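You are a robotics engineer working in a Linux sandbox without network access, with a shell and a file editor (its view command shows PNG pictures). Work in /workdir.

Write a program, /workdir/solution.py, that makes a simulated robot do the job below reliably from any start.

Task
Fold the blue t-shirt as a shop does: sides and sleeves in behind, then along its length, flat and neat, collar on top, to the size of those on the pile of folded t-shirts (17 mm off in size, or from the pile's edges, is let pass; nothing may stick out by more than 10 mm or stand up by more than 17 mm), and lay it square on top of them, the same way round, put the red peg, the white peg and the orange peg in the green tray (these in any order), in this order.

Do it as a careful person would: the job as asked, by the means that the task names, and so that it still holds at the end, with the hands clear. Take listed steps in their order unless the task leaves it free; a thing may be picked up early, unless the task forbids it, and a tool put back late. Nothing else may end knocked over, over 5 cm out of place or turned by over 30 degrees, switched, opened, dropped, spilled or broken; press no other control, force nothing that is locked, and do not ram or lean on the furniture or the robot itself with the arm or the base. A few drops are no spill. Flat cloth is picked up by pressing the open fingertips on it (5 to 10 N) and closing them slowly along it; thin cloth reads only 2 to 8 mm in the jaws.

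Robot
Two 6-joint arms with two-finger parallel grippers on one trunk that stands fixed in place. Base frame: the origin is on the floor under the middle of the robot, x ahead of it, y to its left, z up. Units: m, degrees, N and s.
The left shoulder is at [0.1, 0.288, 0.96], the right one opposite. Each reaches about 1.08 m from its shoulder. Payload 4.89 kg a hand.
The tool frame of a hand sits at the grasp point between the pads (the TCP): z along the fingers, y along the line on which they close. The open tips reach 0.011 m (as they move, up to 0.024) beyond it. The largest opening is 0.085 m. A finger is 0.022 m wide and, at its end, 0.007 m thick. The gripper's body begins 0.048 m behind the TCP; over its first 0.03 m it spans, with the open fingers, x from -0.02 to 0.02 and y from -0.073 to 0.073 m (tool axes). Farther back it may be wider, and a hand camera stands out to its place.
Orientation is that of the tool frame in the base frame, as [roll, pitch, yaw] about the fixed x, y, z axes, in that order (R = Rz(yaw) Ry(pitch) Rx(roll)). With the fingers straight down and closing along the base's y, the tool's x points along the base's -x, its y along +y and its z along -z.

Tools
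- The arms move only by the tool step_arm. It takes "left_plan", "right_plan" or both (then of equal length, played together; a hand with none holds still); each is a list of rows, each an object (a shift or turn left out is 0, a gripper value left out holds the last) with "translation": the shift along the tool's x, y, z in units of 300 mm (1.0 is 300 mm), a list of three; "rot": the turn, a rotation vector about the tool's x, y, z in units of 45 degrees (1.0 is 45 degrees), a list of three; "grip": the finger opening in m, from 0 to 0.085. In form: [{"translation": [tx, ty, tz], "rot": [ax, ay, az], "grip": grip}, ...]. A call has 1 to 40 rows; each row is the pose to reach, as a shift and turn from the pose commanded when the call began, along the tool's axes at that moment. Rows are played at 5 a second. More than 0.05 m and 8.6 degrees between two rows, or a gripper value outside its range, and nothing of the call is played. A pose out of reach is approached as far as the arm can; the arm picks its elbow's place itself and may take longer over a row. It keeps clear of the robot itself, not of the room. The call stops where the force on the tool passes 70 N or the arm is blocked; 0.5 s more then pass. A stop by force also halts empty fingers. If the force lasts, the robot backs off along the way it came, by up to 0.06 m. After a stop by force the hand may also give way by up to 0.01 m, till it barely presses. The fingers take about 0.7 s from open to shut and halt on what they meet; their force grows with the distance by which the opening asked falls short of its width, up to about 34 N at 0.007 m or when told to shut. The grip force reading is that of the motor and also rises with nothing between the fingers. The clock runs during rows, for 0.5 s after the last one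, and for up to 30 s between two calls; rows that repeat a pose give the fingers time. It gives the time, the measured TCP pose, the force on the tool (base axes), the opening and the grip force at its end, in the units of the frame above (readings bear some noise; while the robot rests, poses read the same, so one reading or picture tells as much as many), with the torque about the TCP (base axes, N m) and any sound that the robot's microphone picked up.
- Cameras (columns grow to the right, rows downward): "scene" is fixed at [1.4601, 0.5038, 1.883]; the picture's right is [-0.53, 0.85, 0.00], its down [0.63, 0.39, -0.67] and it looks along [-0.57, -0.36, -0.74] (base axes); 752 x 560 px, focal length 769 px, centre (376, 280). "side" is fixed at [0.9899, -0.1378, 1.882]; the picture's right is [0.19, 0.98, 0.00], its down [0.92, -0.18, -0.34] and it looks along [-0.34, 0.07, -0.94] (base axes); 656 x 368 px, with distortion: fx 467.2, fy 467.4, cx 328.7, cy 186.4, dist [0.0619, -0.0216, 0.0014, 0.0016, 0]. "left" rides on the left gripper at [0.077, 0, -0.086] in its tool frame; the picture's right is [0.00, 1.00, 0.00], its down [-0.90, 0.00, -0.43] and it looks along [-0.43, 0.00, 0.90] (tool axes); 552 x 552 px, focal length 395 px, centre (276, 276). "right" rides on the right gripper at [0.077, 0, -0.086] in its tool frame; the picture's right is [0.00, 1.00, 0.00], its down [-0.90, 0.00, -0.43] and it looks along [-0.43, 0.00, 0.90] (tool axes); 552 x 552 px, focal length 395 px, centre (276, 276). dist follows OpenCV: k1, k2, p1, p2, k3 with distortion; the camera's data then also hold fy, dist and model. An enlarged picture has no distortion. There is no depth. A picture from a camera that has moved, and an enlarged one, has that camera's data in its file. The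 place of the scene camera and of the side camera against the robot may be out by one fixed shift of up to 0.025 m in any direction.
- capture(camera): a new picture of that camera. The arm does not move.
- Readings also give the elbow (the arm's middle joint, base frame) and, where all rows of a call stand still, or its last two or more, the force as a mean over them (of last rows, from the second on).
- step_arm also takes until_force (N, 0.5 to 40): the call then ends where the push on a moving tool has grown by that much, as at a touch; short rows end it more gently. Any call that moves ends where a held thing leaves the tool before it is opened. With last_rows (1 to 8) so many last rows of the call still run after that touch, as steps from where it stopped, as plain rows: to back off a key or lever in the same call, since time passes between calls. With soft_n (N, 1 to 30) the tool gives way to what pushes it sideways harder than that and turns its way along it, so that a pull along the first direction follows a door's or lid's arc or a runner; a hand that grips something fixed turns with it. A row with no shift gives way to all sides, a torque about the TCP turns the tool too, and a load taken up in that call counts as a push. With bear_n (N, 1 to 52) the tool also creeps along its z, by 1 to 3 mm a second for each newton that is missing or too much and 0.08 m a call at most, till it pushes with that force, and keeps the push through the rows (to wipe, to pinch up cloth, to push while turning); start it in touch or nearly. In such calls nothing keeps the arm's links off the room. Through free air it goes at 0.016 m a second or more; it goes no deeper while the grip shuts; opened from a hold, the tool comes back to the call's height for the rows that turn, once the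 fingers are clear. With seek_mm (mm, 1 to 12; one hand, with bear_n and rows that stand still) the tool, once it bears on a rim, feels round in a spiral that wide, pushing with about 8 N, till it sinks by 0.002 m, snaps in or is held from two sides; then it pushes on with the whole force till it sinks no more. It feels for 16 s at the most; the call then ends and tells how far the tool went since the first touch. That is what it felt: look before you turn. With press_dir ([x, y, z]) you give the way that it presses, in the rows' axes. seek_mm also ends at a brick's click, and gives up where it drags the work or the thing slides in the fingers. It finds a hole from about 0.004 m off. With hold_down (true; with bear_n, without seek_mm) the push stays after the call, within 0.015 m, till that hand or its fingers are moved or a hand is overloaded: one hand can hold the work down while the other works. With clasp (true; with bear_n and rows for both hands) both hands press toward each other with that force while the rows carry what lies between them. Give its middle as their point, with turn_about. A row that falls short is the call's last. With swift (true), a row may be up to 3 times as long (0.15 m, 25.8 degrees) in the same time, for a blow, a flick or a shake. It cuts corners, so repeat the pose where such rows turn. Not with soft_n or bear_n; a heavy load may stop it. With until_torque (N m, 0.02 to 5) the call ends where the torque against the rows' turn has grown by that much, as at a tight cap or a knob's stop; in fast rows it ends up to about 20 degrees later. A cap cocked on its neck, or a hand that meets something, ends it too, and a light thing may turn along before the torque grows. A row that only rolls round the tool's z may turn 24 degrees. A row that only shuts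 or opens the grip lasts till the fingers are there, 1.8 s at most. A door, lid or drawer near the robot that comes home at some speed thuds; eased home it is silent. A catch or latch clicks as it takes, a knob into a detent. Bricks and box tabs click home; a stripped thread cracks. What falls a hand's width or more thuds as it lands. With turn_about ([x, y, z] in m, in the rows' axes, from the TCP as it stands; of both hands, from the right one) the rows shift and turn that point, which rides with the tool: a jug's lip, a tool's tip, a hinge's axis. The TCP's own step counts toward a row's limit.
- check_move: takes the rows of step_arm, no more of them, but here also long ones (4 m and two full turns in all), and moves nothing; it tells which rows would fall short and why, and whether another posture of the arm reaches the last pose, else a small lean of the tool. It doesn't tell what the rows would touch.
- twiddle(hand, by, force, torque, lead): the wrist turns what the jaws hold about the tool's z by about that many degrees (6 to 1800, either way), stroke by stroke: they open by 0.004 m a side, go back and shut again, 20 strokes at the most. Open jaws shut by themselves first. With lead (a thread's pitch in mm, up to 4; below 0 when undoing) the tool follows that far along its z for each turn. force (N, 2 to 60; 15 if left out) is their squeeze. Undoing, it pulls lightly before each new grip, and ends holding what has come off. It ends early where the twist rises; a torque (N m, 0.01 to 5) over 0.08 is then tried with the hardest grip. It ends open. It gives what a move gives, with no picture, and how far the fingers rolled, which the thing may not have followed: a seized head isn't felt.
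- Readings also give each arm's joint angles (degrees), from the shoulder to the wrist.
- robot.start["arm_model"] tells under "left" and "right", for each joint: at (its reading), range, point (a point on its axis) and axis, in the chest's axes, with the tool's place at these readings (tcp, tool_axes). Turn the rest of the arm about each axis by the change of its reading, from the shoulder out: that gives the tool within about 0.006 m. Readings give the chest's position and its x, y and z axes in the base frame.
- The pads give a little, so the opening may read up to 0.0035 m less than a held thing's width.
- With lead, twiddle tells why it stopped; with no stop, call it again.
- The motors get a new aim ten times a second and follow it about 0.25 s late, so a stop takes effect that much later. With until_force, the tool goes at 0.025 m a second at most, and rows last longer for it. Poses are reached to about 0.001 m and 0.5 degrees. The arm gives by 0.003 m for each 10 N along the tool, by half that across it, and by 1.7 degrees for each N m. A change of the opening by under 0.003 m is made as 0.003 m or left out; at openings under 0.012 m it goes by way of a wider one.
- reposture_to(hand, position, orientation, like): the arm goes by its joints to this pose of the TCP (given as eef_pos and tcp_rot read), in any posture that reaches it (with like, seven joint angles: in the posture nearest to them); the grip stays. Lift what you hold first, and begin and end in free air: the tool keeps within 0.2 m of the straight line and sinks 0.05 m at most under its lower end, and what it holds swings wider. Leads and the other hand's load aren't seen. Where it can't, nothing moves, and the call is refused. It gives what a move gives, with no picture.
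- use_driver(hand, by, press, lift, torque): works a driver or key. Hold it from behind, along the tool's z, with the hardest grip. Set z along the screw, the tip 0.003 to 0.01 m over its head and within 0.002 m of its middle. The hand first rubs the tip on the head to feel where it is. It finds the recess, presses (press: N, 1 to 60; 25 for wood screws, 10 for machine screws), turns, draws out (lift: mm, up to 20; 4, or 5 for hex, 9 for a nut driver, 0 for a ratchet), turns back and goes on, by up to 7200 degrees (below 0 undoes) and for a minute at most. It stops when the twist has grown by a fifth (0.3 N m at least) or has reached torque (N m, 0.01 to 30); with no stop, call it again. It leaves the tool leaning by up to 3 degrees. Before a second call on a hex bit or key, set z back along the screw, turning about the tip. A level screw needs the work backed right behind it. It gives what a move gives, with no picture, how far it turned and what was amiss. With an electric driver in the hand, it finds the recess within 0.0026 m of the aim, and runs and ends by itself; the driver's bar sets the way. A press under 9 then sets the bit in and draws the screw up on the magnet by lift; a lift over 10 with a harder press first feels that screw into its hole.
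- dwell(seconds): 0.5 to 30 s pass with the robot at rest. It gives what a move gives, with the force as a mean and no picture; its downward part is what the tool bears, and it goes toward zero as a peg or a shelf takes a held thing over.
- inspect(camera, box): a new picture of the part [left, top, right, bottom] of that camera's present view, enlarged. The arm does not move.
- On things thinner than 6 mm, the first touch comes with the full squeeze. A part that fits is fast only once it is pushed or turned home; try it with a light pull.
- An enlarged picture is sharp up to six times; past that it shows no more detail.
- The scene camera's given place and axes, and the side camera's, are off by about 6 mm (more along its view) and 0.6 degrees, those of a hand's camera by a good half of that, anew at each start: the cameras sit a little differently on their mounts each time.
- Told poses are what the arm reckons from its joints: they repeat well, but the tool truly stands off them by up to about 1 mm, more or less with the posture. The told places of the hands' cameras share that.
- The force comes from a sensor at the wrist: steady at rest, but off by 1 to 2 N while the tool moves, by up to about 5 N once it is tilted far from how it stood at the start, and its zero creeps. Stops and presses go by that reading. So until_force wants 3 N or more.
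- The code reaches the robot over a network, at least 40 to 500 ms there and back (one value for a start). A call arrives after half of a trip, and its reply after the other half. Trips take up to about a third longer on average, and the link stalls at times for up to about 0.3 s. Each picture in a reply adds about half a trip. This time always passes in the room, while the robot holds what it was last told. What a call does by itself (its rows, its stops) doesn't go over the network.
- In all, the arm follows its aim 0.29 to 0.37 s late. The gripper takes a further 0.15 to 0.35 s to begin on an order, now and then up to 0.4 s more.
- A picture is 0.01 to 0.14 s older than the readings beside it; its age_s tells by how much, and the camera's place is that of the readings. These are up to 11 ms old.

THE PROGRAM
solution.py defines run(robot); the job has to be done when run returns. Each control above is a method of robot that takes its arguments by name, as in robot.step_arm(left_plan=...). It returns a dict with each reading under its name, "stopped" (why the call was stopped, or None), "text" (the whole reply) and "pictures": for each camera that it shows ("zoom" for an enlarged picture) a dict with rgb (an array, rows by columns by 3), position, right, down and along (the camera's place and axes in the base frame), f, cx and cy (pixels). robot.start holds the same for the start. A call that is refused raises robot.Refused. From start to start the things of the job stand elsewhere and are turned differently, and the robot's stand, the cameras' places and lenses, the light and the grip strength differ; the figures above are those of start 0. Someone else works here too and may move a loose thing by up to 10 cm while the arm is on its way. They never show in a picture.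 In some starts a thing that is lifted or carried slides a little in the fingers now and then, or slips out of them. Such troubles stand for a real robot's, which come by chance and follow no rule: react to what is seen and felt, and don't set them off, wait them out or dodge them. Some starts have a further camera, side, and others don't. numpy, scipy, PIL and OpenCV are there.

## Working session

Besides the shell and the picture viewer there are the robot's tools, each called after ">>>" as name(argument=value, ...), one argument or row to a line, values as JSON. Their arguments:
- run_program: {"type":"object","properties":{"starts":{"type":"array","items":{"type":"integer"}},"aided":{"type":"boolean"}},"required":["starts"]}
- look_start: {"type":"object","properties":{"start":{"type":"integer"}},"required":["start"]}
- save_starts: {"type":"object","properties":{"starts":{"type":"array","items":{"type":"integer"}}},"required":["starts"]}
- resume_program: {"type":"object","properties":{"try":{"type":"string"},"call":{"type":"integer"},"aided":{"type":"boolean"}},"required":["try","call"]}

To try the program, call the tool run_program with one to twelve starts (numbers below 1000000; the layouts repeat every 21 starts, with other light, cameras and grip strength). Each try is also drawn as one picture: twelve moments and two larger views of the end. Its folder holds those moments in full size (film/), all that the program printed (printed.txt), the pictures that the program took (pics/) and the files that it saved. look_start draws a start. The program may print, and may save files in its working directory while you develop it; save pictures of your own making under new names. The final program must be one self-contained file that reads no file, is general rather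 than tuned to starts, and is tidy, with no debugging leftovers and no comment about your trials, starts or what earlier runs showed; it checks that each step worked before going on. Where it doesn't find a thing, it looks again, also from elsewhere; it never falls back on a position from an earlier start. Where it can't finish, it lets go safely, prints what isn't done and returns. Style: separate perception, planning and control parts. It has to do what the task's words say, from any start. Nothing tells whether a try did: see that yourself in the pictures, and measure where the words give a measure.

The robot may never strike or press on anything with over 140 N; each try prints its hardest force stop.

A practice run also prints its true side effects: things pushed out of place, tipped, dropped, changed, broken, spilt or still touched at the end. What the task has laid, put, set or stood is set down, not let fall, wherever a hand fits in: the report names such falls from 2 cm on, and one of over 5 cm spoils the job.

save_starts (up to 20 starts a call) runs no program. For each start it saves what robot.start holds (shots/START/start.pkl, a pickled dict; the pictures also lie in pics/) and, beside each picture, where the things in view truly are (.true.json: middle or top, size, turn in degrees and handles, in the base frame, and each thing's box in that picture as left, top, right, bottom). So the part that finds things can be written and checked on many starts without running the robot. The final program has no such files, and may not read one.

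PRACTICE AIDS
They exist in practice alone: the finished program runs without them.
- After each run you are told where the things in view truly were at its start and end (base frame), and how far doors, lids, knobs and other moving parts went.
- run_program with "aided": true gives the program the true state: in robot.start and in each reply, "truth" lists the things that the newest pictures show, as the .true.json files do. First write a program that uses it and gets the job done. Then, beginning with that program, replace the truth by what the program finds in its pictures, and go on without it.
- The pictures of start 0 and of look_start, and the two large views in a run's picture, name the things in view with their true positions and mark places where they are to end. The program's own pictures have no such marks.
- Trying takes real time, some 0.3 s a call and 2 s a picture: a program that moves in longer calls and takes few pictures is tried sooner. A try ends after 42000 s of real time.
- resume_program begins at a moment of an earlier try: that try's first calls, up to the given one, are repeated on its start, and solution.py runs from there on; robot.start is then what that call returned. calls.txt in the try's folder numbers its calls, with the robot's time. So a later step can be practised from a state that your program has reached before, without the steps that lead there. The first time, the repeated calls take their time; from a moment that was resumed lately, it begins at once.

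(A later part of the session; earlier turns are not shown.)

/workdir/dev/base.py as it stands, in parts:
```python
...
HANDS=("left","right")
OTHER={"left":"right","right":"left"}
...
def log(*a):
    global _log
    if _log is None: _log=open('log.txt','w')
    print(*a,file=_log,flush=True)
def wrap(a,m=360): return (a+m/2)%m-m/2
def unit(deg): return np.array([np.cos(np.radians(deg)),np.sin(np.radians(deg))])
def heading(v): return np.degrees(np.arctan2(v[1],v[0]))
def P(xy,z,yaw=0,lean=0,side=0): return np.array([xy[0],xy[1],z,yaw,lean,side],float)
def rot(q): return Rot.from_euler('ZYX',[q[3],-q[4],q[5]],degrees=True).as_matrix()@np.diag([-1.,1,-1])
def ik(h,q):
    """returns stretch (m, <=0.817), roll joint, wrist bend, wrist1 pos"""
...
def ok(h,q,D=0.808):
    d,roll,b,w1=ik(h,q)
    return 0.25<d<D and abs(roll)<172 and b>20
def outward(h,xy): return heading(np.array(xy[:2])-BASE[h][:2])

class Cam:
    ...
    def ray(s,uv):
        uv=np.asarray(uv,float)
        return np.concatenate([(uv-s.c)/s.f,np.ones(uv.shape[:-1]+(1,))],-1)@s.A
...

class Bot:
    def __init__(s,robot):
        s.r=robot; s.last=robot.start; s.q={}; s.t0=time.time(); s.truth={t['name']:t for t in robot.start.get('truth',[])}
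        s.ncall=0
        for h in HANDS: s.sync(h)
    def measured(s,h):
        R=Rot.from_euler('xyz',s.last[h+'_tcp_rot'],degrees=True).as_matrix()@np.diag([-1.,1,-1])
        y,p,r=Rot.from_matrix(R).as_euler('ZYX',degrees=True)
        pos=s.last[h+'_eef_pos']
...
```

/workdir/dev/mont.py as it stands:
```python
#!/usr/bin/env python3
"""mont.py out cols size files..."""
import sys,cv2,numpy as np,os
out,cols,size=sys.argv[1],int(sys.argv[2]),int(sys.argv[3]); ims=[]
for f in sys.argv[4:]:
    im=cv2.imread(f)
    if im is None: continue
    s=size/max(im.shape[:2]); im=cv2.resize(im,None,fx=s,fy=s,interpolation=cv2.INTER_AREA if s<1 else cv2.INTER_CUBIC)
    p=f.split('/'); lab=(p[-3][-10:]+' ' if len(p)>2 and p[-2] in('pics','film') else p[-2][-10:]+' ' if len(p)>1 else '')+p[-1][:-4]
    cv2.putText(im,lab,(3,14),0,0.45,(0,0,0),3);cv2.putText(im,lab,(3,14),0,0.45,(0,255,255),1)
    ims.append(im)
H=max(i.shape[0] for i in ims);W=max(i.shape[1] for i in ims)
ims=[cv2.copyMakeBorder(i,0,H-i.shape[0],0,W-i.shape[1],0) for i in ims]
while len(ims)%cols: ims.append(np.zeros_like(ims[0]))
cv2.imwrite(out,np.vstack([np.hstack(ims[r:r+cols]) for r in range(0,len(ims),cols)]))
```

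View /workdir/tmp/a.png

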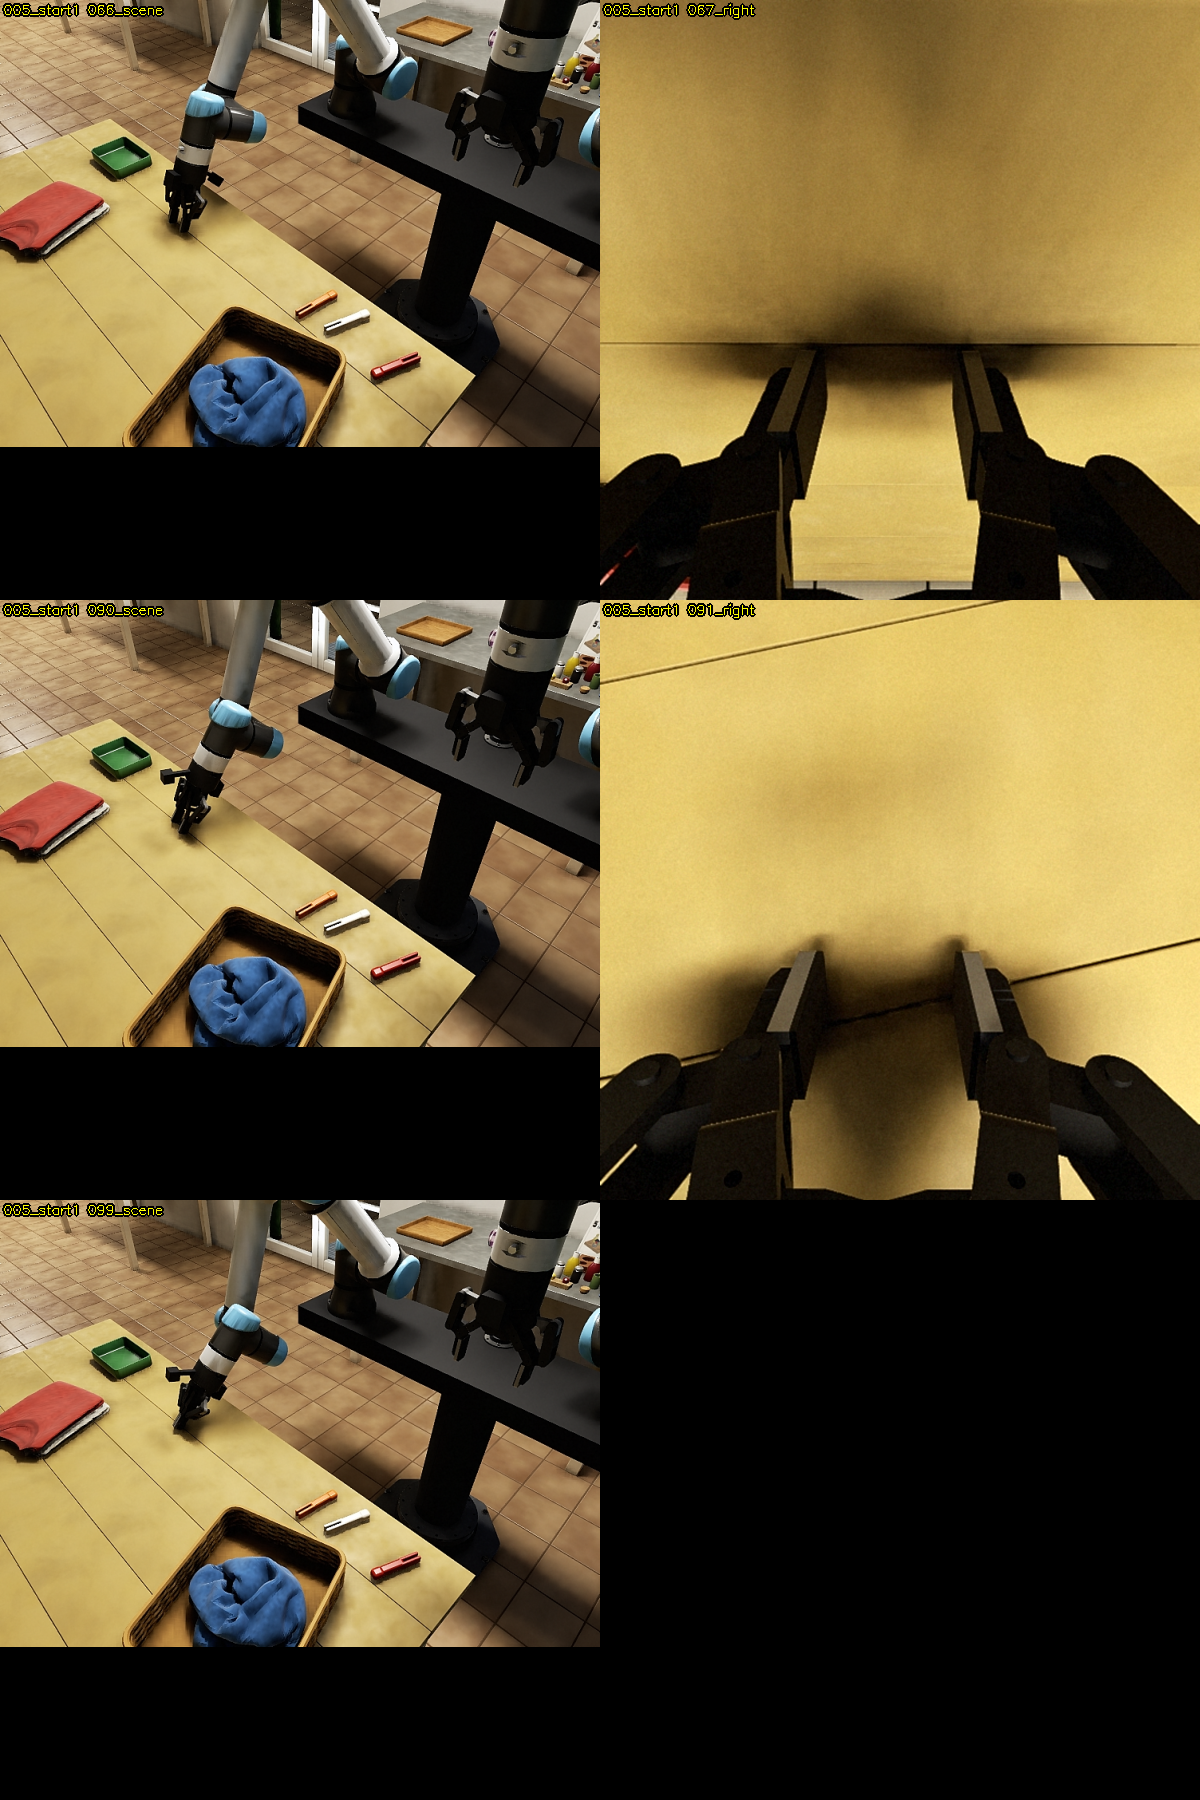

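```bash
cd /workdir/dev; python3 - <<'EOF'
s=open('base.py').read()
s=s.replace("def P(xy,z,yaw=0,lean=0,side=0): return np.array([xy[0],xy[1],z,yaw,lean,side],float)","def P(xy,z,head=0,tilt=0,roll=0): return np.array([xy[0],xy[1],z,head,tilt,roll],float)")
s=s.replace("Rot.from_euler('ZYX',[q[3],-q[4],q[5]],degrees=True)","Rot.from_euler('ZYZ',[q[3],-q[4],q[5]],degrees=True)")
i=s.index("class Bot:")
s=s[:i]+'''
TABLE=0.74
def tipext(w): return np.interp(w,[0,0.012,0.025,0.04,0.055,0.07,0.085],[0.0237,0.0242,0.0237,0.0223,0.0198,0.0159,0.0108])
def blue(rgb):
    f=cv2.GaussianBlur(rgb,(0,0),0.8).astype(np.float32); r,g,b=f[...,0],f[...,1],f[...,2]
    return (b>1.35*r+4)&(b>1.08*g+2)
def largest(m):
    n,lab,st,_=cv2.connectedComponentsWithStats(m.astype(np.uint8))
    if n<2: return m&False
    return lab==1+np.argmax(st[1:,4])
def triangulate(rays):
    A=np.zeros((3,3));c=np.zeros(3)
    for o,d in rays:
        d=d/np.linalg.norm(d); M=np.eye(3)-np.outer(d,d); A+=M; c+=M@o
    return np.linalg.solve(A,c)
def ease(n):
    t=np.arange(1,n+1)/n
    return t-np.sin(2*np.pi*t)/(2*np.pi)*0.7

class Bot:
    def __init__(s,robot):
        s.r=robot; s.last=robot.start; s.q={}; s.cmd={}; s.t0=time.time(); s.truth={t['name']:t for t in robot.start.get('truth',[])}
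        s.ncall=0
        for h in HANDS:
            p,R=s.cmd[h]=s.measured(h); z=R[:,2]
            tilt=np.degrees(np.arccos(np.clip(-z[2],-1,1))); head=heading(z) if tilt>2 else outward(h,p)
            if abs(wrap(head-outward(h,p)))>110: head=wrap(head+180); tilt=-tilt
            if abs(tilt)<=2: tilt=0
            M=(rot(P(p,0,head,tilt,0))@np.diag([-1.,1,-1])).T@R@np.diag([-1.,1,-1])
            s.q[h]=P(p,p[2],head,tilt,heading(M[:,0]))
    def measured(s,h):
        return np.array(s.last[h+'_eef_pos']),Rot.from_euler('xyz',s.last[h+'_tcp_rot'],degrees=True).as_matrix()
    def pos(s,h): return np.array(s.last[h+'_eef_pos'])
    def width(s,h): return s.last[h+'_gripper_width']
    def force(s,h): return np.array(s.last[h+'_wrist_force'])
    def rows(s,h,Q,G):
        p0,R0=s.cmd[h]; out=[]
        for i,q in enumerate(Q):
            row={'translation':(R0.T@(q[:3]-p0)/0.3).tolist(),'rot':(Rot.from_matrix(R0.T@rot(q)).as_rotvec(degrees=True)/45).tolist()}
            if G is not None and G[i] is not None: row['grip']=float(G[i])
            out.append(row)
        return out
    def play(s,plans,grips={},**kw):
        n=len(next(iter(plans.values())))
        for h,Q in plans.items():
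            bad=[i for i,q in enumerate(Q) if not ok(h,q,0.815)]
            if bad: log('  !! unreachable',h,bad,Q[bad[0]],np.array(ik(h,Q[bad[0]])[:3]))
        for k in range(0,n,40):
            args={h+'_plan':s.rows(h,Q[k:k+40],grips[h][k:k+40] if h in grips else None) for h,Q in plans.items()}
            t=time.time(); c=s.last['clock']
            s.last=s.r.step_arm(**args,**kw); s.ncall+=1
            short=False
            for h,Q in plans.items():
                Q=Q[k:k+40]; p,R=s.measured(h)
                e=np.linalg.norm(p-Q[-1][:3]); ea=np.degrees(Rot.from_matrix(R.T@rot(Q[-1])).magnitude())
                log(f"  #{s.ncall} t={s.last['clock']:.1f}(+{s.last['clock']-c:.1f},{len(Q)}r) real {time.time()-s.t0:.0f}(+{time.time()-t:.0f}) {h[0]} {p} {np.round(Q[-1][3:])} err {e*1000:.1f} {ea:.1f} F {s.force(h)} w {s.width(h)} gf {s.last[h+'_grip_force']} {(s.last['stopped'] or '')[:90]} {s.last.get('sound','')}")
                if s.last['stopped'] or e>0.015 or ea>5 or 'bear_n' in kw:
                    near=min(Q+[s.q[h]],key=lambda q:np.linalg.norm(q[:3]-p)+0.3*Rot.from_matrix(R.T@rot(q)).magnitude())
                    s.q[h]=np.r_[p,near[3:]]; s.cmd[h]=(p,R); short=True
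                else:
                    s.q[h]=np.array(Q[-1]); s.cmd[h]=(s.q[h][:3].copy(),rot(s.q[h]))
            if short: break
        return s.last
    def path(s,ways,step=0.045,turn=8.0,hold=0,grip={},smooth=False,**kw):
        """ways: hand -> list of waypoints (same count)"""
        W={h:np.array([s.q[h]]+list(w)) for h,w in ways.items()}
        cost=0
        for h,w in W.items():
            c=[]
            for a,b in zip(w[:-1],w[1:]):
                R=Rot.from_matrix([rot(a+(b-a)*t) for t in np.linspace(0,1,9)])
                c.append(max(np.linalg.norm(b[:3]-a[:3])/step,np.degrees((R[:-1].inv()*R[1:]).magnitude().max())*8/turn,1e-3))
            cost=np.maximum(cost,c)
        if smooth:
            S=np.r_[0,np.cumsum(cost)]; n=max(2,int(np.ceil(S[-1]*1.7))); u=ease(n)*S[-1]
        else:
            S=np.r_[0,np.cumsum(np.ceil(cost-1e-4))]; n=int(S[-1]); u=np.arange(1,n+1)
        u=np.r_[u,[S[-1]]*hold]
        plans={h:list(np.stack([np.interp(u,S,w[:,k]) for k in range(6)],1)) for h,w in W.items()}
        return s.play(plans,{h:[g]*len(u) for h,g in grip.items()},**kw)
    def move(s,left=None,right=None,fast=False,**kw):
        ways={h:(q if isinstance(q,list) else [q]) for h,q in (('left',left),('right',right)) if q is not None}
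        if fast: kw=dict(step=0.10,turn=20,swift=True)|kw
        return s.path(ways,**kw)
    def grip(s,n=1,**ws):
        return s.play({h:[s.q[h]]*n for h in ws},{h:[min(0.085,max(0,s.width(h)+(w-s.width(h))*(i+1)/n)) for i in range(n)] for h,w in ws.items()})
    def cap(s,c,name=None):
        if c not in s.r.start['pictures'] and c=='side' and s.r.start['clock']==0: return None
        r=s.r.capture(camera=c); s.ncall+=1
        s.truth.update({t['name']:t for t in r.get('truth',[])})
        t=s.truth.get('blue t-shirt')
        if t: log(f'   #{s.ncall} TRUTH',c,name,'own',t['own_corners'],'neck',t['neck'],'open',t['lies_open'],'top',t['top_z'],'centre',t['centre'])
        cam=Cam(r['pictures'][c])
        if name:
            cv2.imwrite(f'v{s.ncall:03d}_{name}.png',cam.rgb[...,::-1])
            json.dump({k:np.asarray(v).tolist() for k,v in r['pictures'][c].items() if k!='rgb'}|{'truth':t},open(f'v{s.ncall:03d}_{name}.json','w'))
        return cam
'''
open('base.py','w').write(s)
EOF
cat > air.py <<'EOF'
SIGN={'left':1,'right':-1}
def lowest_ray(cam,axis_xy,top):
    m=blue(cam.rgb); m=cv2.morphologyEx(m.astype(np.uint8),cv2.MORPH_OPEN,np.ones((3,3)))>0
    v,u=np.mgrid[:m.shape[0],:m.shape[1]]
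    d=cam.ray(np.stack([u,v],-1)); n=np.r_[axis_xy-cam.pos[:2],0]; dist=np.linalg.norm(n); n/=dist
    X=cam.pos+d*(dist/np.maximum(d@n,1e-3))[...,None]
    m&=(np.linalg.norm(X[...,:2]-axis_xy,axis=-1)<0.2)&(X[...,2]<top+0.05)
    m=largest(m)
    if m.sum()<200: return None
    z=np.where(m,X[...,2],9); sel=z<z.min()+0.004
    k=np.argmin(z); sel&=np.linalg.norm(X-X.reshape(-1,3)[k],axis=-1)<0.03
    return d[sel].mean(0),X[sel].mean(0)
def side_view(h,xy,z,turn,back=0.16):
    head=outward(h,xy)-SIGN[h]*turn
    return P(xy-back*unit(head),z,head,62)
def hold_pose(h,xy,z):
    return P(xy,z,outward(h,xy),np.interp(z,[0.9,1.35],[30,75]))
def regrasp_lowest(b,hold,xy,tag):
    g=OTHER[hold]; zl=0.87
    for it in range(3):
        cam=b.cap(g,f'{tag}a'); r=lowest_ray(cam,xy,b.q[hold][2])
        log('lowest',r and r[1])
        dz=-0.15 if r is None else zl-r[1][2]
        if abs(dz)<0.04: break
        b.move(**{hold:hold_pose(hold,xy,min(1.5,b.q[hold][2]+dz))},smooth=True,fast=True)
    rays=[(cam.pos,r[0])]
    b.move(**{g:side_view(g,xy,r[1][2]+0.02,0)},fast=True)
    cam=b.cap(g,f'{tag}b'); r=lowest_ray(cam,xy,b.q[hold][2]); rays.append((cam.pos,r[0]))
    X=triangulate(rays); L=b.q[hold][2]-X[2]
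    log('lowest 3d',X,'length',L,r[1])
    head=b.q[g][3]; q=P(X,X[2]+0.022,head,62); z=rot(q)[:,2]
    q[:3]-=z*0.004
    pre=q.copy(); pre[:2]-=0.07*unit(head)
    b.move(**{g:[pre,q]},grip={g:0.085})
    b.cap(g,f'{tag}c')
    b.grip(**{g:0})
    b.cap('scene',f'{tag}s')
    return L
def swing_round(b,hold,xy,L,upto):
    """turn the line between the hands: `hold` starts on top"""
    g=OTHER[hold]; ways={hold:[],g:[]}
    for a in np.linspace(0,upto,5)[1:]:
        r=0.42*L; zc=np.interp(a,[0,90,180],[b.q[hold][2]-L/2,1.22,1.2])
        d=np.array([0,SIGN[hold]*np.sin(np.radians(a)),np.cos(np.radians(a))])*r
        c=np.r_[xy,zc]
        ways[hold].append(hold_pose(hold,(c+d)[:2],(c+d)[2])); ways[g].append(hold_pose(g,(c-d)[:2],(c-d)[2]))
    b.move(**ways,smooth=True,fast=True,step=0.08)
def from_basket(b,c,xy):
    h='left'; head=outward(h,c)
    b.move(left=P(c[:2]-0.03*unit(head),0.9,head,22),right=side_view('right',xy,0.92,40),grip={h:0.04},fast=True)
    b.move(left=P(c[:2]-0.01*unit(head),0.815,head,22))
    b.grip(left=0)
    b.move(left=[P(c[:2]-0.05*unit(head),1.1,head,45),hold_pose(h,(c[:2]+xy)/2,1.28),hold_pose(h,xy,1.3)],smooth=True,fast=True)
EOF
cat > e3.py <<'EOF'
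def run(robot):
    b=Bot(robot)
    c=np.array(b.truth['blue t-shirt']['centre']); ty=b.truth['peg dish']['top'][1]
    xy=np.array([0.72,np.clip(ty+0.42,-0.12,0.12)])
    from_basket(b,c,xy)
    hold='left'
    for k in range(3):
        g=OTHER[hold]
        L=regrasp_lowest(b,hold,xy,f'r{k}')
        if k==2: break
        swing_round(b,hold,xy,L,130)
        b.grip(**{hold:0.05})
        b.move(**{hold:side_view(hold,xy,0.92,40),g:hold_pose(g,xy,1.42)},grip={hold:0.085},smooth=True,fast=True)
        hold=g
    swing_round(b,hold,xy,L,90)
    b.move(left=hold_pose('left',xy+[0,L/2-0.01],1.2),right=hold_pose('right',xy-[0,L/2-0.01],1.2))
    b.cap('scene','end');b.cap('side','end');b.cap('left','endl')
EOF
cat base.py air.py e3.py > ../solution.py
```

```text
(no output)
```

>>> run_program(
  starts=[10,8,17,14,2,15],
  aided=true,
)

```text
start 10: the program ran to its end; ended at 64 s after 48 calls; force stops 0; side effects: child tee is still touched; picture: runs/006_start10/film.png
truly, at the start (base frame, m): blue t-shirt middle [0.903, 0.449, 0.775], its own corners (two of the hem, then the upper outer ends) [[0.952, 0.431, 0.747], [0.886, 0.434, 0.747], [0.818, 0.426, 0.747], [0.967, 0.489, 0.747]], the middle of its top edge [0.848, 0.462, 0.768], 20% lying open; red peg middle [0.681, 0.488, 0.748], turned 77.0 degrees; peg dish top [0.68, -0.39, 0.744], turned -90.0 degrees; white peg middle [0.679, 0.384, 0.748], turned -22.0 degrees; orange peg middle [0.715, 0.27, 0.748], turned -90.0 degrees
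truly, at the end (base frame, m): blue t-shirt middle [0.736, 0.054, 1.118], its own corners (two of the hem, then the upper outer ends) [[0.725, -0.172, 1.177], [0.775, -0.077, 0.965], [0.721, 0.244, 1.06], [0.703, 0.052, 0.976]], the middle of its top edge [0.722, 0.21, 1.181], 23% lying open; red peg middle [0.681, 0.488, 0.748], turned 77.0 degrees; peg dish top [0.68, -0.39, 0.744], turned -90.0 degrees; white peg middle [0.679, 0.384, 0.748], turned -22.0 degrees; orange peg middle [0.715, 0.27, 0.748], turned -90.0 degrees

start 8: the program ran to its end; ended at 73 s after 48 calls; force stops 0; side effects: child tee is still touched; picture: runs/006_start8/film.png
truly, at the start (base frame, m): blue t-shirt middle [0.904, 0.129, 0.775], its own corners (two of the hem, then the upper outer ends) [[0.95, 0.105, 0.747], [0.885, 0.116, 0.747], [0.817, 0.116, 0.747], [0.972, 0.161, 0.747]], the middle of its top edge [0.85, 0.149, 0.768], 20% lying open; red peg middle [0.651, 0.222, 0.748], turned -29.0 degrees; peg dish top [0.68, -0.69, 0.744], turned -90.0 degrees; white peg middle [0.669, 0.101, 0.748], turned -12.0 degrees; orange peg middle [0.748, -0.121, 0.748], turned -115.0 degrees
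truly, at the end (base frame, m): blue t-shirt middle [0.705, 0.041, 1.079], its own corners (two of the hem, then the upper outer ends) [[0.731, 0.046, 0.92], [0.696, 0.022, 0.856], [0.679, 0.089, 0.966], [0.799, 0.05, 1.112]], the middle of its top edge [0.749, 0.048, 1.191], 12% lying open; red peg middle [0.651, 0.222, 0.748], turned -29.0 degrees; peg dish top [0.68, -0.69, 0.744], turned -90.0 degrees; white peg middle [0.669, 0.101, 0.748], turned -12.0 degrees; orange peg middle [0.748, -0.121, 0.748], turned -115.0 degrees

start 17: the program ran to its end; ended at 67 s after 50 calls; force stops 1, the hardest at 96 N; side effects: child tee is still touched; picture: runs/006_start17/film.png
truly, at the start (base frame, m): blue t-shirt middle [0.897, 0.342, 0.775], its own corners (two of the hem, then the upper outer ends) [[0.948, 0.329, 0.747], [0.882, 0.324, 0.747], [0.816, 0.309, 0.747], [0.956, 0.389, 0.747]], the middle of its top edge [0.841, 0.348, 0.768], 20% lying open; red peg middle [0.654, 0.402, 0.748], turned -11.0 degrees; peg dish top [0.68, -0.49, 0.744], turned -90.0 degrees; white peg middle [0.65, 0.263, 0.748], turned 30.0 degrees; orange peg middle [0.73, 0.083, 0.748], turned -49.0 degrees
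truly, at the end (base frame, m): blue t-shirt middle [0.74, -0.04, 1.114], its own corners (two of the hem, then the upper outer ends) [[0.755, -0.12, 0.974], [0.729, -0.258, 1.173], [0.716, -0.114, 0.952], [0.72, 0.139, 1.084]], the middle of its top edge [0.747, 0.096, 1.09], 18% lying open; red peg middle [0.654, 0.402, 0.748], turned -11.0 degrees; white peg middle [0.65, 0.263, 0.748], turned 30.0 degrees; orange peg middle [0.734, 0.089, 0.748], turned -37.0 degrees

start 14: the program ran to its end; ended at 53 s after 40 calls; force stops 0; side effects: child tee is still touched; picture: runs/006_start14/film.png
truly, at the start (base frame, m): blue t-shirt middle [0.91, 0.088, 0.775], its own corners (two of the hem, then the upper outer ends) [[0.958, 0.068, 0.747], [0.892, 0.073, 0.747], [0.824, 0.067, 0.747], [0.975, 0.126, 0.747]], the middle of its top edge [0.855, 0.102, 0.768], 20% lying open; red peg middle [0.676, 0.232, 0.748], turned 69.0 degrees; peg dish top [0.68, -0.74, 0.744], turned -90.0 degrees; white peg middle [0.654, 0.05, 0.748], turned 11.0 degrees; orange peg middle [0.742, -0.119, 0.748], turned -107.0 degrees
truly, at the end (base frame, m): blue t-shirt middle [0.734, -0.091, 1.124], its own corners (two of the hem, then the upper outer ends) [[0.715, -0.305, 1.179], [0.76, -0.239, 0.96], [0.775, 0.077, 1.017], [0.722, -0.082, 1.027]], the middle of its top edge [0.718, 0.067, 1.189], 23% lying open; red peg middle [0.676, 0.232, 0.748], turned 69.0 degrees; peg dish top [0.68, -0.74, 0.744], turned -90.0 degrees; white peg middle [0.654, 0.05, 0.748], turned 11.0 degrees; orange peg middle [0.742, -0.119, 0.748], turned -107.0 degrees

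start 2: the program crashed; ended at 45 s after 25 calls; force stops 1, the hardest at 97 N; side effects: none; picture: runs/006_start2/film.png
truly, at the start (base frame, m): blue t-shirt middle [0.957, 0.379, 0.775], its own corners (two of the hem, then the upper outer ends) [[0.998, 0.346, 0.747], [0.936, 0.37, 0.747], [0.87, 0.384, 0.747], [1.031, 0.396, 0.747]], the middle of its top edge [0.909, 0.409, 0.768], 20% lying open; red peg middle [0.734, 0.434, 0.748], turned -92.0 degrees; peg dish top [0.73, -0.44, 0.744], turned -90.0 degrees; white peg middle [0.712, 0.353, 0.748], turned -2.0 degrees; orange peg middle [0.691, 0.177, 0.748], turned -88.0 degrees
truly, at the end (base frame, m): blue t-shirt middle [0.71, 0.091, 0.772], its own corners (two of the hem, then the upper outer ends) [[0.762, 0.104, 0.742], [0.763, 0.036, 0.741], [0.714, 0.089, 0.741], [0.72, 0.192, 0.741]], the middle of its top edge [0.623, 0.08, 0.734], 19% lying open; red peg middle [0.734, 0.434, 0.748], turned -92.0 degrees; peg dish top [0.73, -0.44, 0.744], turned -90.0 degrees; white peg middle [0.712, 0.353, 0.748], turned -2.0 degrees; orange peg middle [0.691, 0.178, 0.748], turned -89.0 degrees
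Traceback (most recent call last):
  File "solution.py", line 204, in run
    L=regrasp_lowest(b,hold,xy,f'r{k}')
  File "solution.py", line 176, in regrasp_lowest
    b.move(**{g:[pre,q]},grip={g:0.085})
    ~~~~~~^^^^^^^^^^^^^^^^^^^^^^^^^^^^^^
  File "solution.py", line 129, in move
    return s.path(ways,**kw)
           ~~~~~~^^^^^^^^^^^
  File "solution.py", line 125, in path
    return s.play(plans,{h:[g]*len(u) for h,g in grip.items()},**kw)
           ~~~~~~^^^^^^^^^^^^^^^^^^^^^^^^^^^^^^^^^^^^^^^^^^^^^^^^^^^
  File "solution.py", line 96, in play
    s.last=s.r.step_arm(**args,**kw); s.ncall+=1
           ~~~~~~~~~~~~^^^^^^^^^^^^^
Refused: row 1 steps farther than a row can; nothing moved

start 15: the program ran to its end; ended at 59 s after 48 calls; force stops 0; side effects: child tee is still touched; picture: runs/006_start15/film.png
truly, at the start (base frame, m): blue t-shirt middle [0.896, 0.092, 0.775], its own corners (two of the hem, then the upper outer ends) [[0.943, 0.069, 0.747], [0.878, 0.079, 0.747], [0.81, 0.077, 0.747], [0.964, 0.126, 0.747]], the middle of its top edge [0.842, 0.11, 0.768], 21% lying open; red peg middle [0.697, 0.258, 0.748], turned 18.0 degrees; peg dish top [0.68, -0.69, 0.744], turned -90.0 degrees; white peg middle [0.668, 0.156, 0.748], turned -82.0 degrees; orange peg middle [0.739, -0.132, 0.748], turned 7.0 degrees
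truly, at the end (base frame, m): blue t-shirt middle [0.731, 0.047, 1.032], its own corners (two of the hem, then the upper outer ends) [[0.747, 0.007, 0.812], [0.743, 0.083, 0.873], [0.772, 0.105, 1.094], [0.706, 0.091, 0.92]], the middle of its top edge [0.761, 0.066, 1.172], 12% lying open; red peg middle [0.697, 0.258, 0.748], turned 18.0 degrees; peg dish top [0.68, -0.69, 0.744], turned -90.0 degrees; white peg middle [0.668, 0.156, 0.748], turned -82.0 degrees; orange peg middle [0.739, -0.132, 0.748], turned 7.0 degrees
```

```bash
cd /workdir/runs; cut -c1-210 006_start10/log.txt
```

```text
  #1 t=2.1(+2.1,5r) real 1(+1) l [0.873 0.448 0.9  ] [ 2. 22.  0.] err 0.3 0.2 F [-0.5  0.6  0.2] w 0.0396 gf 0.0  
  #1 t=2.1(+2.1,5r) real 1(+1) r [ 0.676 -0.124  0.92 ] [74. 62.  0.] err 0.5 0.4 F [3.5 0.9 1.4] w 0.0852 gf 0.1  
  #2 t=3.3(+1.2,2r) real 8(+7) l [0.893 0.449 0.816] [ 2. 22.  0.] err 0.6 0.2 F [0.  0.6 0.7] w 0.0396 gf 0.2  
  #3 t=9.1(+5.8,1r) real 67(+59) l [0.893 0.449 0.816] [ 2. 22.  0.] err 0.7 0.2 F [-0.3  0.4  1.1] w 0.0024 gf 7.2  
  #4 t=12.7(+3.6,14r) real 94(+27) l [0.719 0.03  1.3  ] [-31.  70.   0.] err 0.8 0.1 F [-1.   1.2 -1.1] w 0.0024 gf 7.7  
   #5 TRUTH right r0a own [[0.778, 0.014, 0.912], [0.748, -0.006, 0.972], [0.758, -0.032, 1.135], [0.715, 0.061, 0.99]] neck [0.688, -0.026, 1.193] open 0.12 top 1.297 centre [0.74, 0.019, 1.11]
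lowest [0.755 0.02  0.954]
  #6 t=14.1(+1.4,2r) real 103(+7) l [0.719 0.03  1.217] [-31.  62.   0.] err 1.0 0.2 F [-1.6  1.4 -1.1] w 0.0024 gf 7.1  
   #7 TRUTH right r0a own [[0.77, 0.024, 0.823], [0.74, 0.003, 0.884], [0.75, -0.031, 1.047], [0.71, 0.073, 0.905]] neck [0.683, -0.021, 1.106] open 0.12 top 1.21 centre [0.734, 0.024, 1.023]
lowest [0.758 0.019 0.813]
  #8 t=15.7(+1.6,2r) real 112(+8) l [0.719 0.03  1.273] [-31.  67.   0.] err 0.8 0.1 F [-1.4  0.9 -1.4] w 0.0024 gf 6.9  
   #9 TRUTH right r0a own [[0.777, 0.013, 0.883], [0.745, -0.005, 0.944], [0.751, -0.035, 1.107], [0.72, 0.067, 0.962]] neck [0.684, -0.021, 1.163] open 0.12 top 1.269 centre [0.739, 0.02, 1.082]
lowest [0.767 0.017 0.869]
  #10 t=17.4(+1.7,2r) real 121(+8) r [ 0.588 -0.06   0.889] [34. 62.  0.] err 0.2 0.2 F [ 1.4 -2.1 -0.3] w 0.0852 gf 0.0  
   #11 TRUTH right r0b own [[0.779, 0.011, 0.883], [0.747, -0.007, 0.944], [0.753, -0.035, 1.107], [0.721, 0.065, 0.962]] neck [0.685, -0.022, 1.164] open 0.12 top 1.269 centre [0.739, 0.018, 1.082]
lowest 3d [0.765 0.012 0.87 ] length 0.40340745578396053 [ 0.741 -0.     0.869]
  #12 t=19.4(+2.0,5r) real 133(+11) r [0.762 0.01  0.893] [34. 62.  0.] err 0.5 0.4 F [ 1.4 -2.3  0.2] w 0.0852 gf 0.0  
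   #13 TRUTH right r0c own [[0.781, 0.017, 0.883], [0.75, -0.004, 0.943], [0.757, -0.034, 1.107], [0.719, 0.066, 0.962]] neck [0.687, -0.023, 1.164] open 0.12 top 1.269 centre [0.74, 0.02, 1.082]
  #14 t=23.0(+3.6,1r) real 157(+22) r [0.762 0.01  0.893] [34. 62.  0.] err 0.6 0.3 F [ 1.1 -2.   0.1] w 0.0032 gf 28.3  
   #15 TRUTH scene r0s own [[0.779, 0.022, 0.883], [0.747, -0.005, 0.943], [0.756, -0.033, 1.107], [0.717, 0.063, 0.962]] neck [0.686, -0.023, 1.164] open 0.12 top 1.269 centre [0.74, 0.021, 1.081]
  #16 t=26.2(+3.2,11r) real 187(+29) l [0.72  0.16  1.103] [-22.  50.   0.] err 1.0 0.2 F [-0.5  0.2  0.3] w 0.0028 gf 6.9  
  #16 t=26.2(+3.2,11r) real 187(+29) r [ 0.72 -0.1   1.32] [26. 72.  0.] err 0.5 0.2 F [ 1.2 -1.8 -2.4] w 0.0032 gf 27.7  
  #17 t=27.8(+1.6,1r) real 201(+14) l [0.719 0.16  1.102] [-22.  50.   0.] err 0.8 0.1 F [-0.5  1.   0.1] w 0.0496 gf 0.1  
  #18 t=29.6(+1.8,5r) real 215(+14) l [0.666 0.181 0.92 ] [-71.  62.   0.] err 0.9 0.3 F [-1.3  1.  -1. ] w 0.0852 gf 0.0  
  #18 t=29.6(+1.8,5r) real 215(+14) r [0.72 0.03 1.42] [34. 75.  0.] err 0.3 0.2 F [ 1.6 -2.7 -1.3] w 0.0032 gf 27.6  
   #19 TRUTH left r1a own [[0.738, 0.043, 1.414], [0.8, 0.023, 1.281], [0.766, 0.103, 1.018], [0.716, -0.013, 1.12]] neck [0.714, 0.009, 1.021] open 0.11 top 1.448 centre [0.728, 0.045, 1.208]
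lowest [0.74  0.037 1.046]
  #20 t=31.3(+1.7,3r) real 228(+12) r [0.719 0.031 1.244] [34. 64.  0.] err 0.8 0.3 F [ 0.6 -1.8 -0.7] w 0.0032 gf 27.7  
   #21 TRUTH left r1a own [[0.737, 0.043, 1.234], [0.793, 0.036, 1.093], [0.745, 0.127, 0.839], [0.704, 0.002, 0.941]] neck [0.696, 0.03, 0.84] open 0.12 top 1.271 centre [0.718, 0.057, 1.028]
lowest [0.787 0.054 0.817]
  #22 t=32.7(+1.4,2r) real 239(+10) r [0.72  0.03  1.297] [34. 70.  0.] err 0.1 0.1 F [ 0.5 -2.4 -1.1] w 0.0032 gf 27.6  
   #23 TRUTH left r1a own [[0.738, 0.043, 1.289], [0.797, 0.038, 1.15], [0.753, 0.137, 0.897], [0.713, 0.007, 0.993]] neck [0.708, 0.038, 0.894] open 0.12 top 1.325 centre [0.724, 0.061, 1.083]
lowest [0.808 0.061 0.905]
  #24 t=34.4(+1.7,2r) real 251(+11) l [0.582 0.112 0.925] [-31.  62.   0.] err 0.8 0.2 F [-1.2  1.4 -0.8] w 0.0852 gf 0.1  
   #25 TRUTH left r1b own [[0.738, 0.043, 1.289], [0.797, 0.03, 1.152], [0.76, 0.124, 0.895], [0.711, 0.002, 0.994]] neck [0.706, 0.029, 0.894] open 0.12 top 1.325 centre [0.724, 0.056, 1.083]
lowest 3d [ 0.928 -0.091  0.902] length 0.3946952705456792 [0.72  0.03  0.895]
  #26 t=37.4(+3.0,10r) real 278(+25) l [ 0.924 -0.089  0.928] [-31.  62.   0.] err 2.2 0.3 F [-3.3  2.1  1.7] w 0.0852 gf 0.1  
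   #27 TRUTH left r1c own [[0.739, 0.043, 1.288], [0.794, 0.127, 1.142], [0.933, -0.008, 0.925], [0.702, -0.018, 1.01]] neck [0.872, -0.119, 0.961] open 0.25 top 1.322 centre [0.821, -0.001, 1.099]
  #28 t=43.4(+6.0,1r) real 354(+74) l [ 0.924 -0.089  0.928] [-31.  62.   0.] err 2.4 0.4 F [-3.4  2.7  2.6] w 0.0028 gf 5.4  
   #29 TRUTH scene r1s own [[0.739, 0.043, 1.288], [0.792, 0.116, 1.13], [0.926, -0.023, 0.917], [0.701, -0.02, 1.009]] neck [0.879, -0.094, 0.949] open 0.23 top 1.321 centre [0.82, -0.014, 1.096]
  #30 t=47.3(+3.9,14r) real 399(+42) l [0.72  0.157 1.318] [-22.  72.   0.] err 0.6 0.1 F [-1.   1.6 -1.6] w 0.0028 gf 5.4  
  #30 t=47.3(+3.9,14r) real 399(+42) r [ 0.72  -0.097  1.105] [26. 50.  0.] err 0.4 0.3 F [-0.2 -1.4  0.3] w 0.0032 gf 28.2  
  #31 t=49.0(+1.7,1r) real 413(+14) r [ 0.72  -0.097  1.105] [26. 50.  0.] err 0.4 0.2 F [-0.3 -1.7  0.2] w 0.0496 gf 0.0  
  #32 t=50.8(+1.8,5r) real 427(+14) l [0.719 0.03  1.42 ] [-31.  75.   0.] err 0.7 0.3 F [-1.3  1.8 -1.8] w 0.0028 gf 5.0  
  #32 t=50.8(+1.8,5r) real 427(+14) r [ 0.677 -0.124  0.921] [74. 62.  0.] err 0.8 0.2 F [3.1 0.2 1.8] w 0.0852 gf 0.1  
   #33 TRUTH right r2a own [[0.671, -0.037, 0.992], [0.753, 0.025, 1.054], [0.733, 0.051, 1.291], [0.712, 0.065, 1.15]] neck [0.713, 0.021, 1.404] open 0.1 top 1.452 centre [0.725, 0.011, 1.233]
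lowest [0.697 0.036 1.019]
  #34 t=52.4(+1.6,3r) real 442(+14) l [0.72  0.03  1.271] [-31.  67.   0.] err 0.4 0.4 F [-1.3  1.  -1. ] w 0.0028 gf 5.0  
   #35 TRUTH right r2a own [[0.666, -0.04, 0.841], [0.75, 0.023, 0.901], [0.731, 0.043, 1.137], [0.707, 0.062, 0.999]] neck [0.712, 0.022, 1.254] open 0.1 top 1.305 centre [0.724, 0.009, 1.081]
lowest [0.685 0.04  0.822]
  #36 t=53.9(+1.5,2r) real 453(+10) l [0.72 0.03 1.32] [-31.  72.   0.] err 0.3 0.3 F [-1.3  1.2 -1.8] w 0.0028 gf 5.3  
   #37 TRUTH right r2a own [[0.671, -0.046, 0.892], [0.754, 0.015, 0.952], [0.734, 0.045, 1.188], [0.713, 0.058, 1.047]] neck [0.713, 0.022, 1.303] open 0.1 top 1.353 centre [0.726, 0.006, 1.132]
lowest [0.684 0.04  0.892]
  #38 t=55.5(+1.6,2r) real 467(+12) r [ 0.588 -0.061  0.911] [34. 62.  0.] err 0.8 0.3 F [ 1.1 -1.4 -0.1] w 0.0852 gf 0.1  
   #39 TRUTH right r2b own [[0.673, -0.041, 0.891], [0.756, 0.021, 0.952], [0.733, 0.046, 1.188], [0.713, 0.061, 1.048]] neck [0.713, 0.021, 1.303] open 0.1 top 1.353 centre [0.727, 0.008, 1.131]
lowest 3d [ 0.673 -0.041  0.89 ] length 0.42924709221112956 [ 0.745 -0.007  0.891]
  #40 t=57.1(+1.6,3r) real 481(+13) r [ 0.669 -0.043  0.914] [34. 62.  0.] err 0.4 0.3 F [ 0.8 -1.1 -0.5] w 0.0852 gf 0.1  
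   #41 TRUTH right r2c own [[0.672, -0.042, 0.891], [0.755, 0.019, 0.952], [0.734, 0.046, 1.188], [0.713, 0.06, 1.048]] neck [0.713, 0.022, 1.303] open 0.1 top 1.353 centre [0.727, 0.008, 1.131]
  #42 t=59.7(+2.6,1r) real 502(+20) r [ 0.669 -0.043  0.914] [34. 62.  0.] err 0.4 0.2 F [ 0.9 -1.4 -0.4] w 0.0032 gf 27.8  
   #43 TRUTH scene r2s own [[0.674, -0.039, 0.892], [0.754, 0.022, 0.952], [0.734, 0.048, 1.188], [0.713, 0.063, 1.048]] neck [0.713, 0.022, 1.303] open 0.09 top 1.353 centre [0.726, 0.011, 1.131]
  #44 t=62.5(+2.8,9r) real 524(+20) l [0.72  0.21  1.221] [-18.  62.   0.] err 0.9 0.3 F [-1.2  1.  -0.2] w 0.0028 gf 5.5  
  #44 t=62.5(+2.8,9r) real 524(+20) r [ 0.72 -0.15  1.22] [22. 62.  0.] err 0.5 0.2 F [-0.5 -1.7 -1.3] w 0.0028 gf 27.4  
  #45 t=63.8(+1.3,1r) real 532(+8) l [0.719 0.234 1.2  ] [-16.  60.   0.] err 1.1 0.2 F [-0.7  0.6 -0.4] w 0.0028 gf 5.0  
  #45 t=63.8(+1.3,1r) real 532(+8) r [ 0.72  -0.174  1.2  ] [20. 60.  0.] err 0.5 0.2 F [-0.3 -1.7 -0.6] w 0.0028 gf 28.2  
   #46 TRUTH scene end own [[0.725, -0.172, 1.177], [0.774, -0.077, 0.965], [0.723, 0.245, 1.059], [0.702, 0.052, 0.976]] neck [0.722, 0.21, 1.181] open 0.23 top 1.236 centre [0.736, 0.055, 1.118]
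   #47 TRUTH side end own [[0.725, -0.172, 1.177], [0.775, -0.077, 0.965], [0.721, 0.243, 1.06], [0.703, 0.052, 0.976]] neck [0.722, 0.21, 1.181] open 0.23 top 1.236 centre [0.736, 0.055, 1.118]
   #48 TRUTH left endl own [[0.725, -0.172, 1.177], [0.775, -0.077, 0.965], [0.72, 0.244, 1.06], [0.703, 0.052, 0.976]] neck [0.722, 0.21, 1.181] open 0.23 top 1.236 centre [0.736, 0.054, 1.118]
```

```bash
cd /workdir; dev/mont.py tmp/a.png 4 420 runs/006_start{10,14,17}/v*_end.png runs/006_start10/v0{09,11,13,15,23,25}*.png; grep -h -B2 -A1 'force on\|!!' runs/006_start17/log.txt runs/006_start2/log.txt | grep -v TRUTH | cut -c1-230 | head -30
```

```text
lowest [ 0.651 -0.087  0.688]
  #25 t=34.8(+1.7,2r) real 191(+1) r [ 0.72 -0.07  1.5 ] [28. 75.  0.] err 0.5 0.2 F [1.6 3.  2.1] w 0.0 gf 22.9  
  #26 t=36.5(+1.7,3r) real 197(+6) l [0.612 0.036 0.756] [-37.  62.   0.] err 53.3 8.9 F [-0.8 -2.8  2.4] w 0.0851 gf 0.0 stopped in row 3 (left hand): the force on the tool passed its limit at 96 N (the readings 
--
lowest [0.891 0.03  0.686]
  #22 t=41.6(+2.2,2r) real 331(+1) r [ 0.72  -0.02   1.499] [31. 75.  0.] err 0.6 0.3 F [-2.8 -0.2  3.7] w 0.0 gf 26.1  
  #23 t=43.5(+1.9,3r) real 335(+4) l [0.61  0.081 0.751] [-34.  62.   0.] err 52.0 6.8 F [1.3 2.1 2.6] w 0.0853 gf 0.1 stopped in row 3 (left hand): the force on the tool passed its limit at 97 N (the readings 
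```

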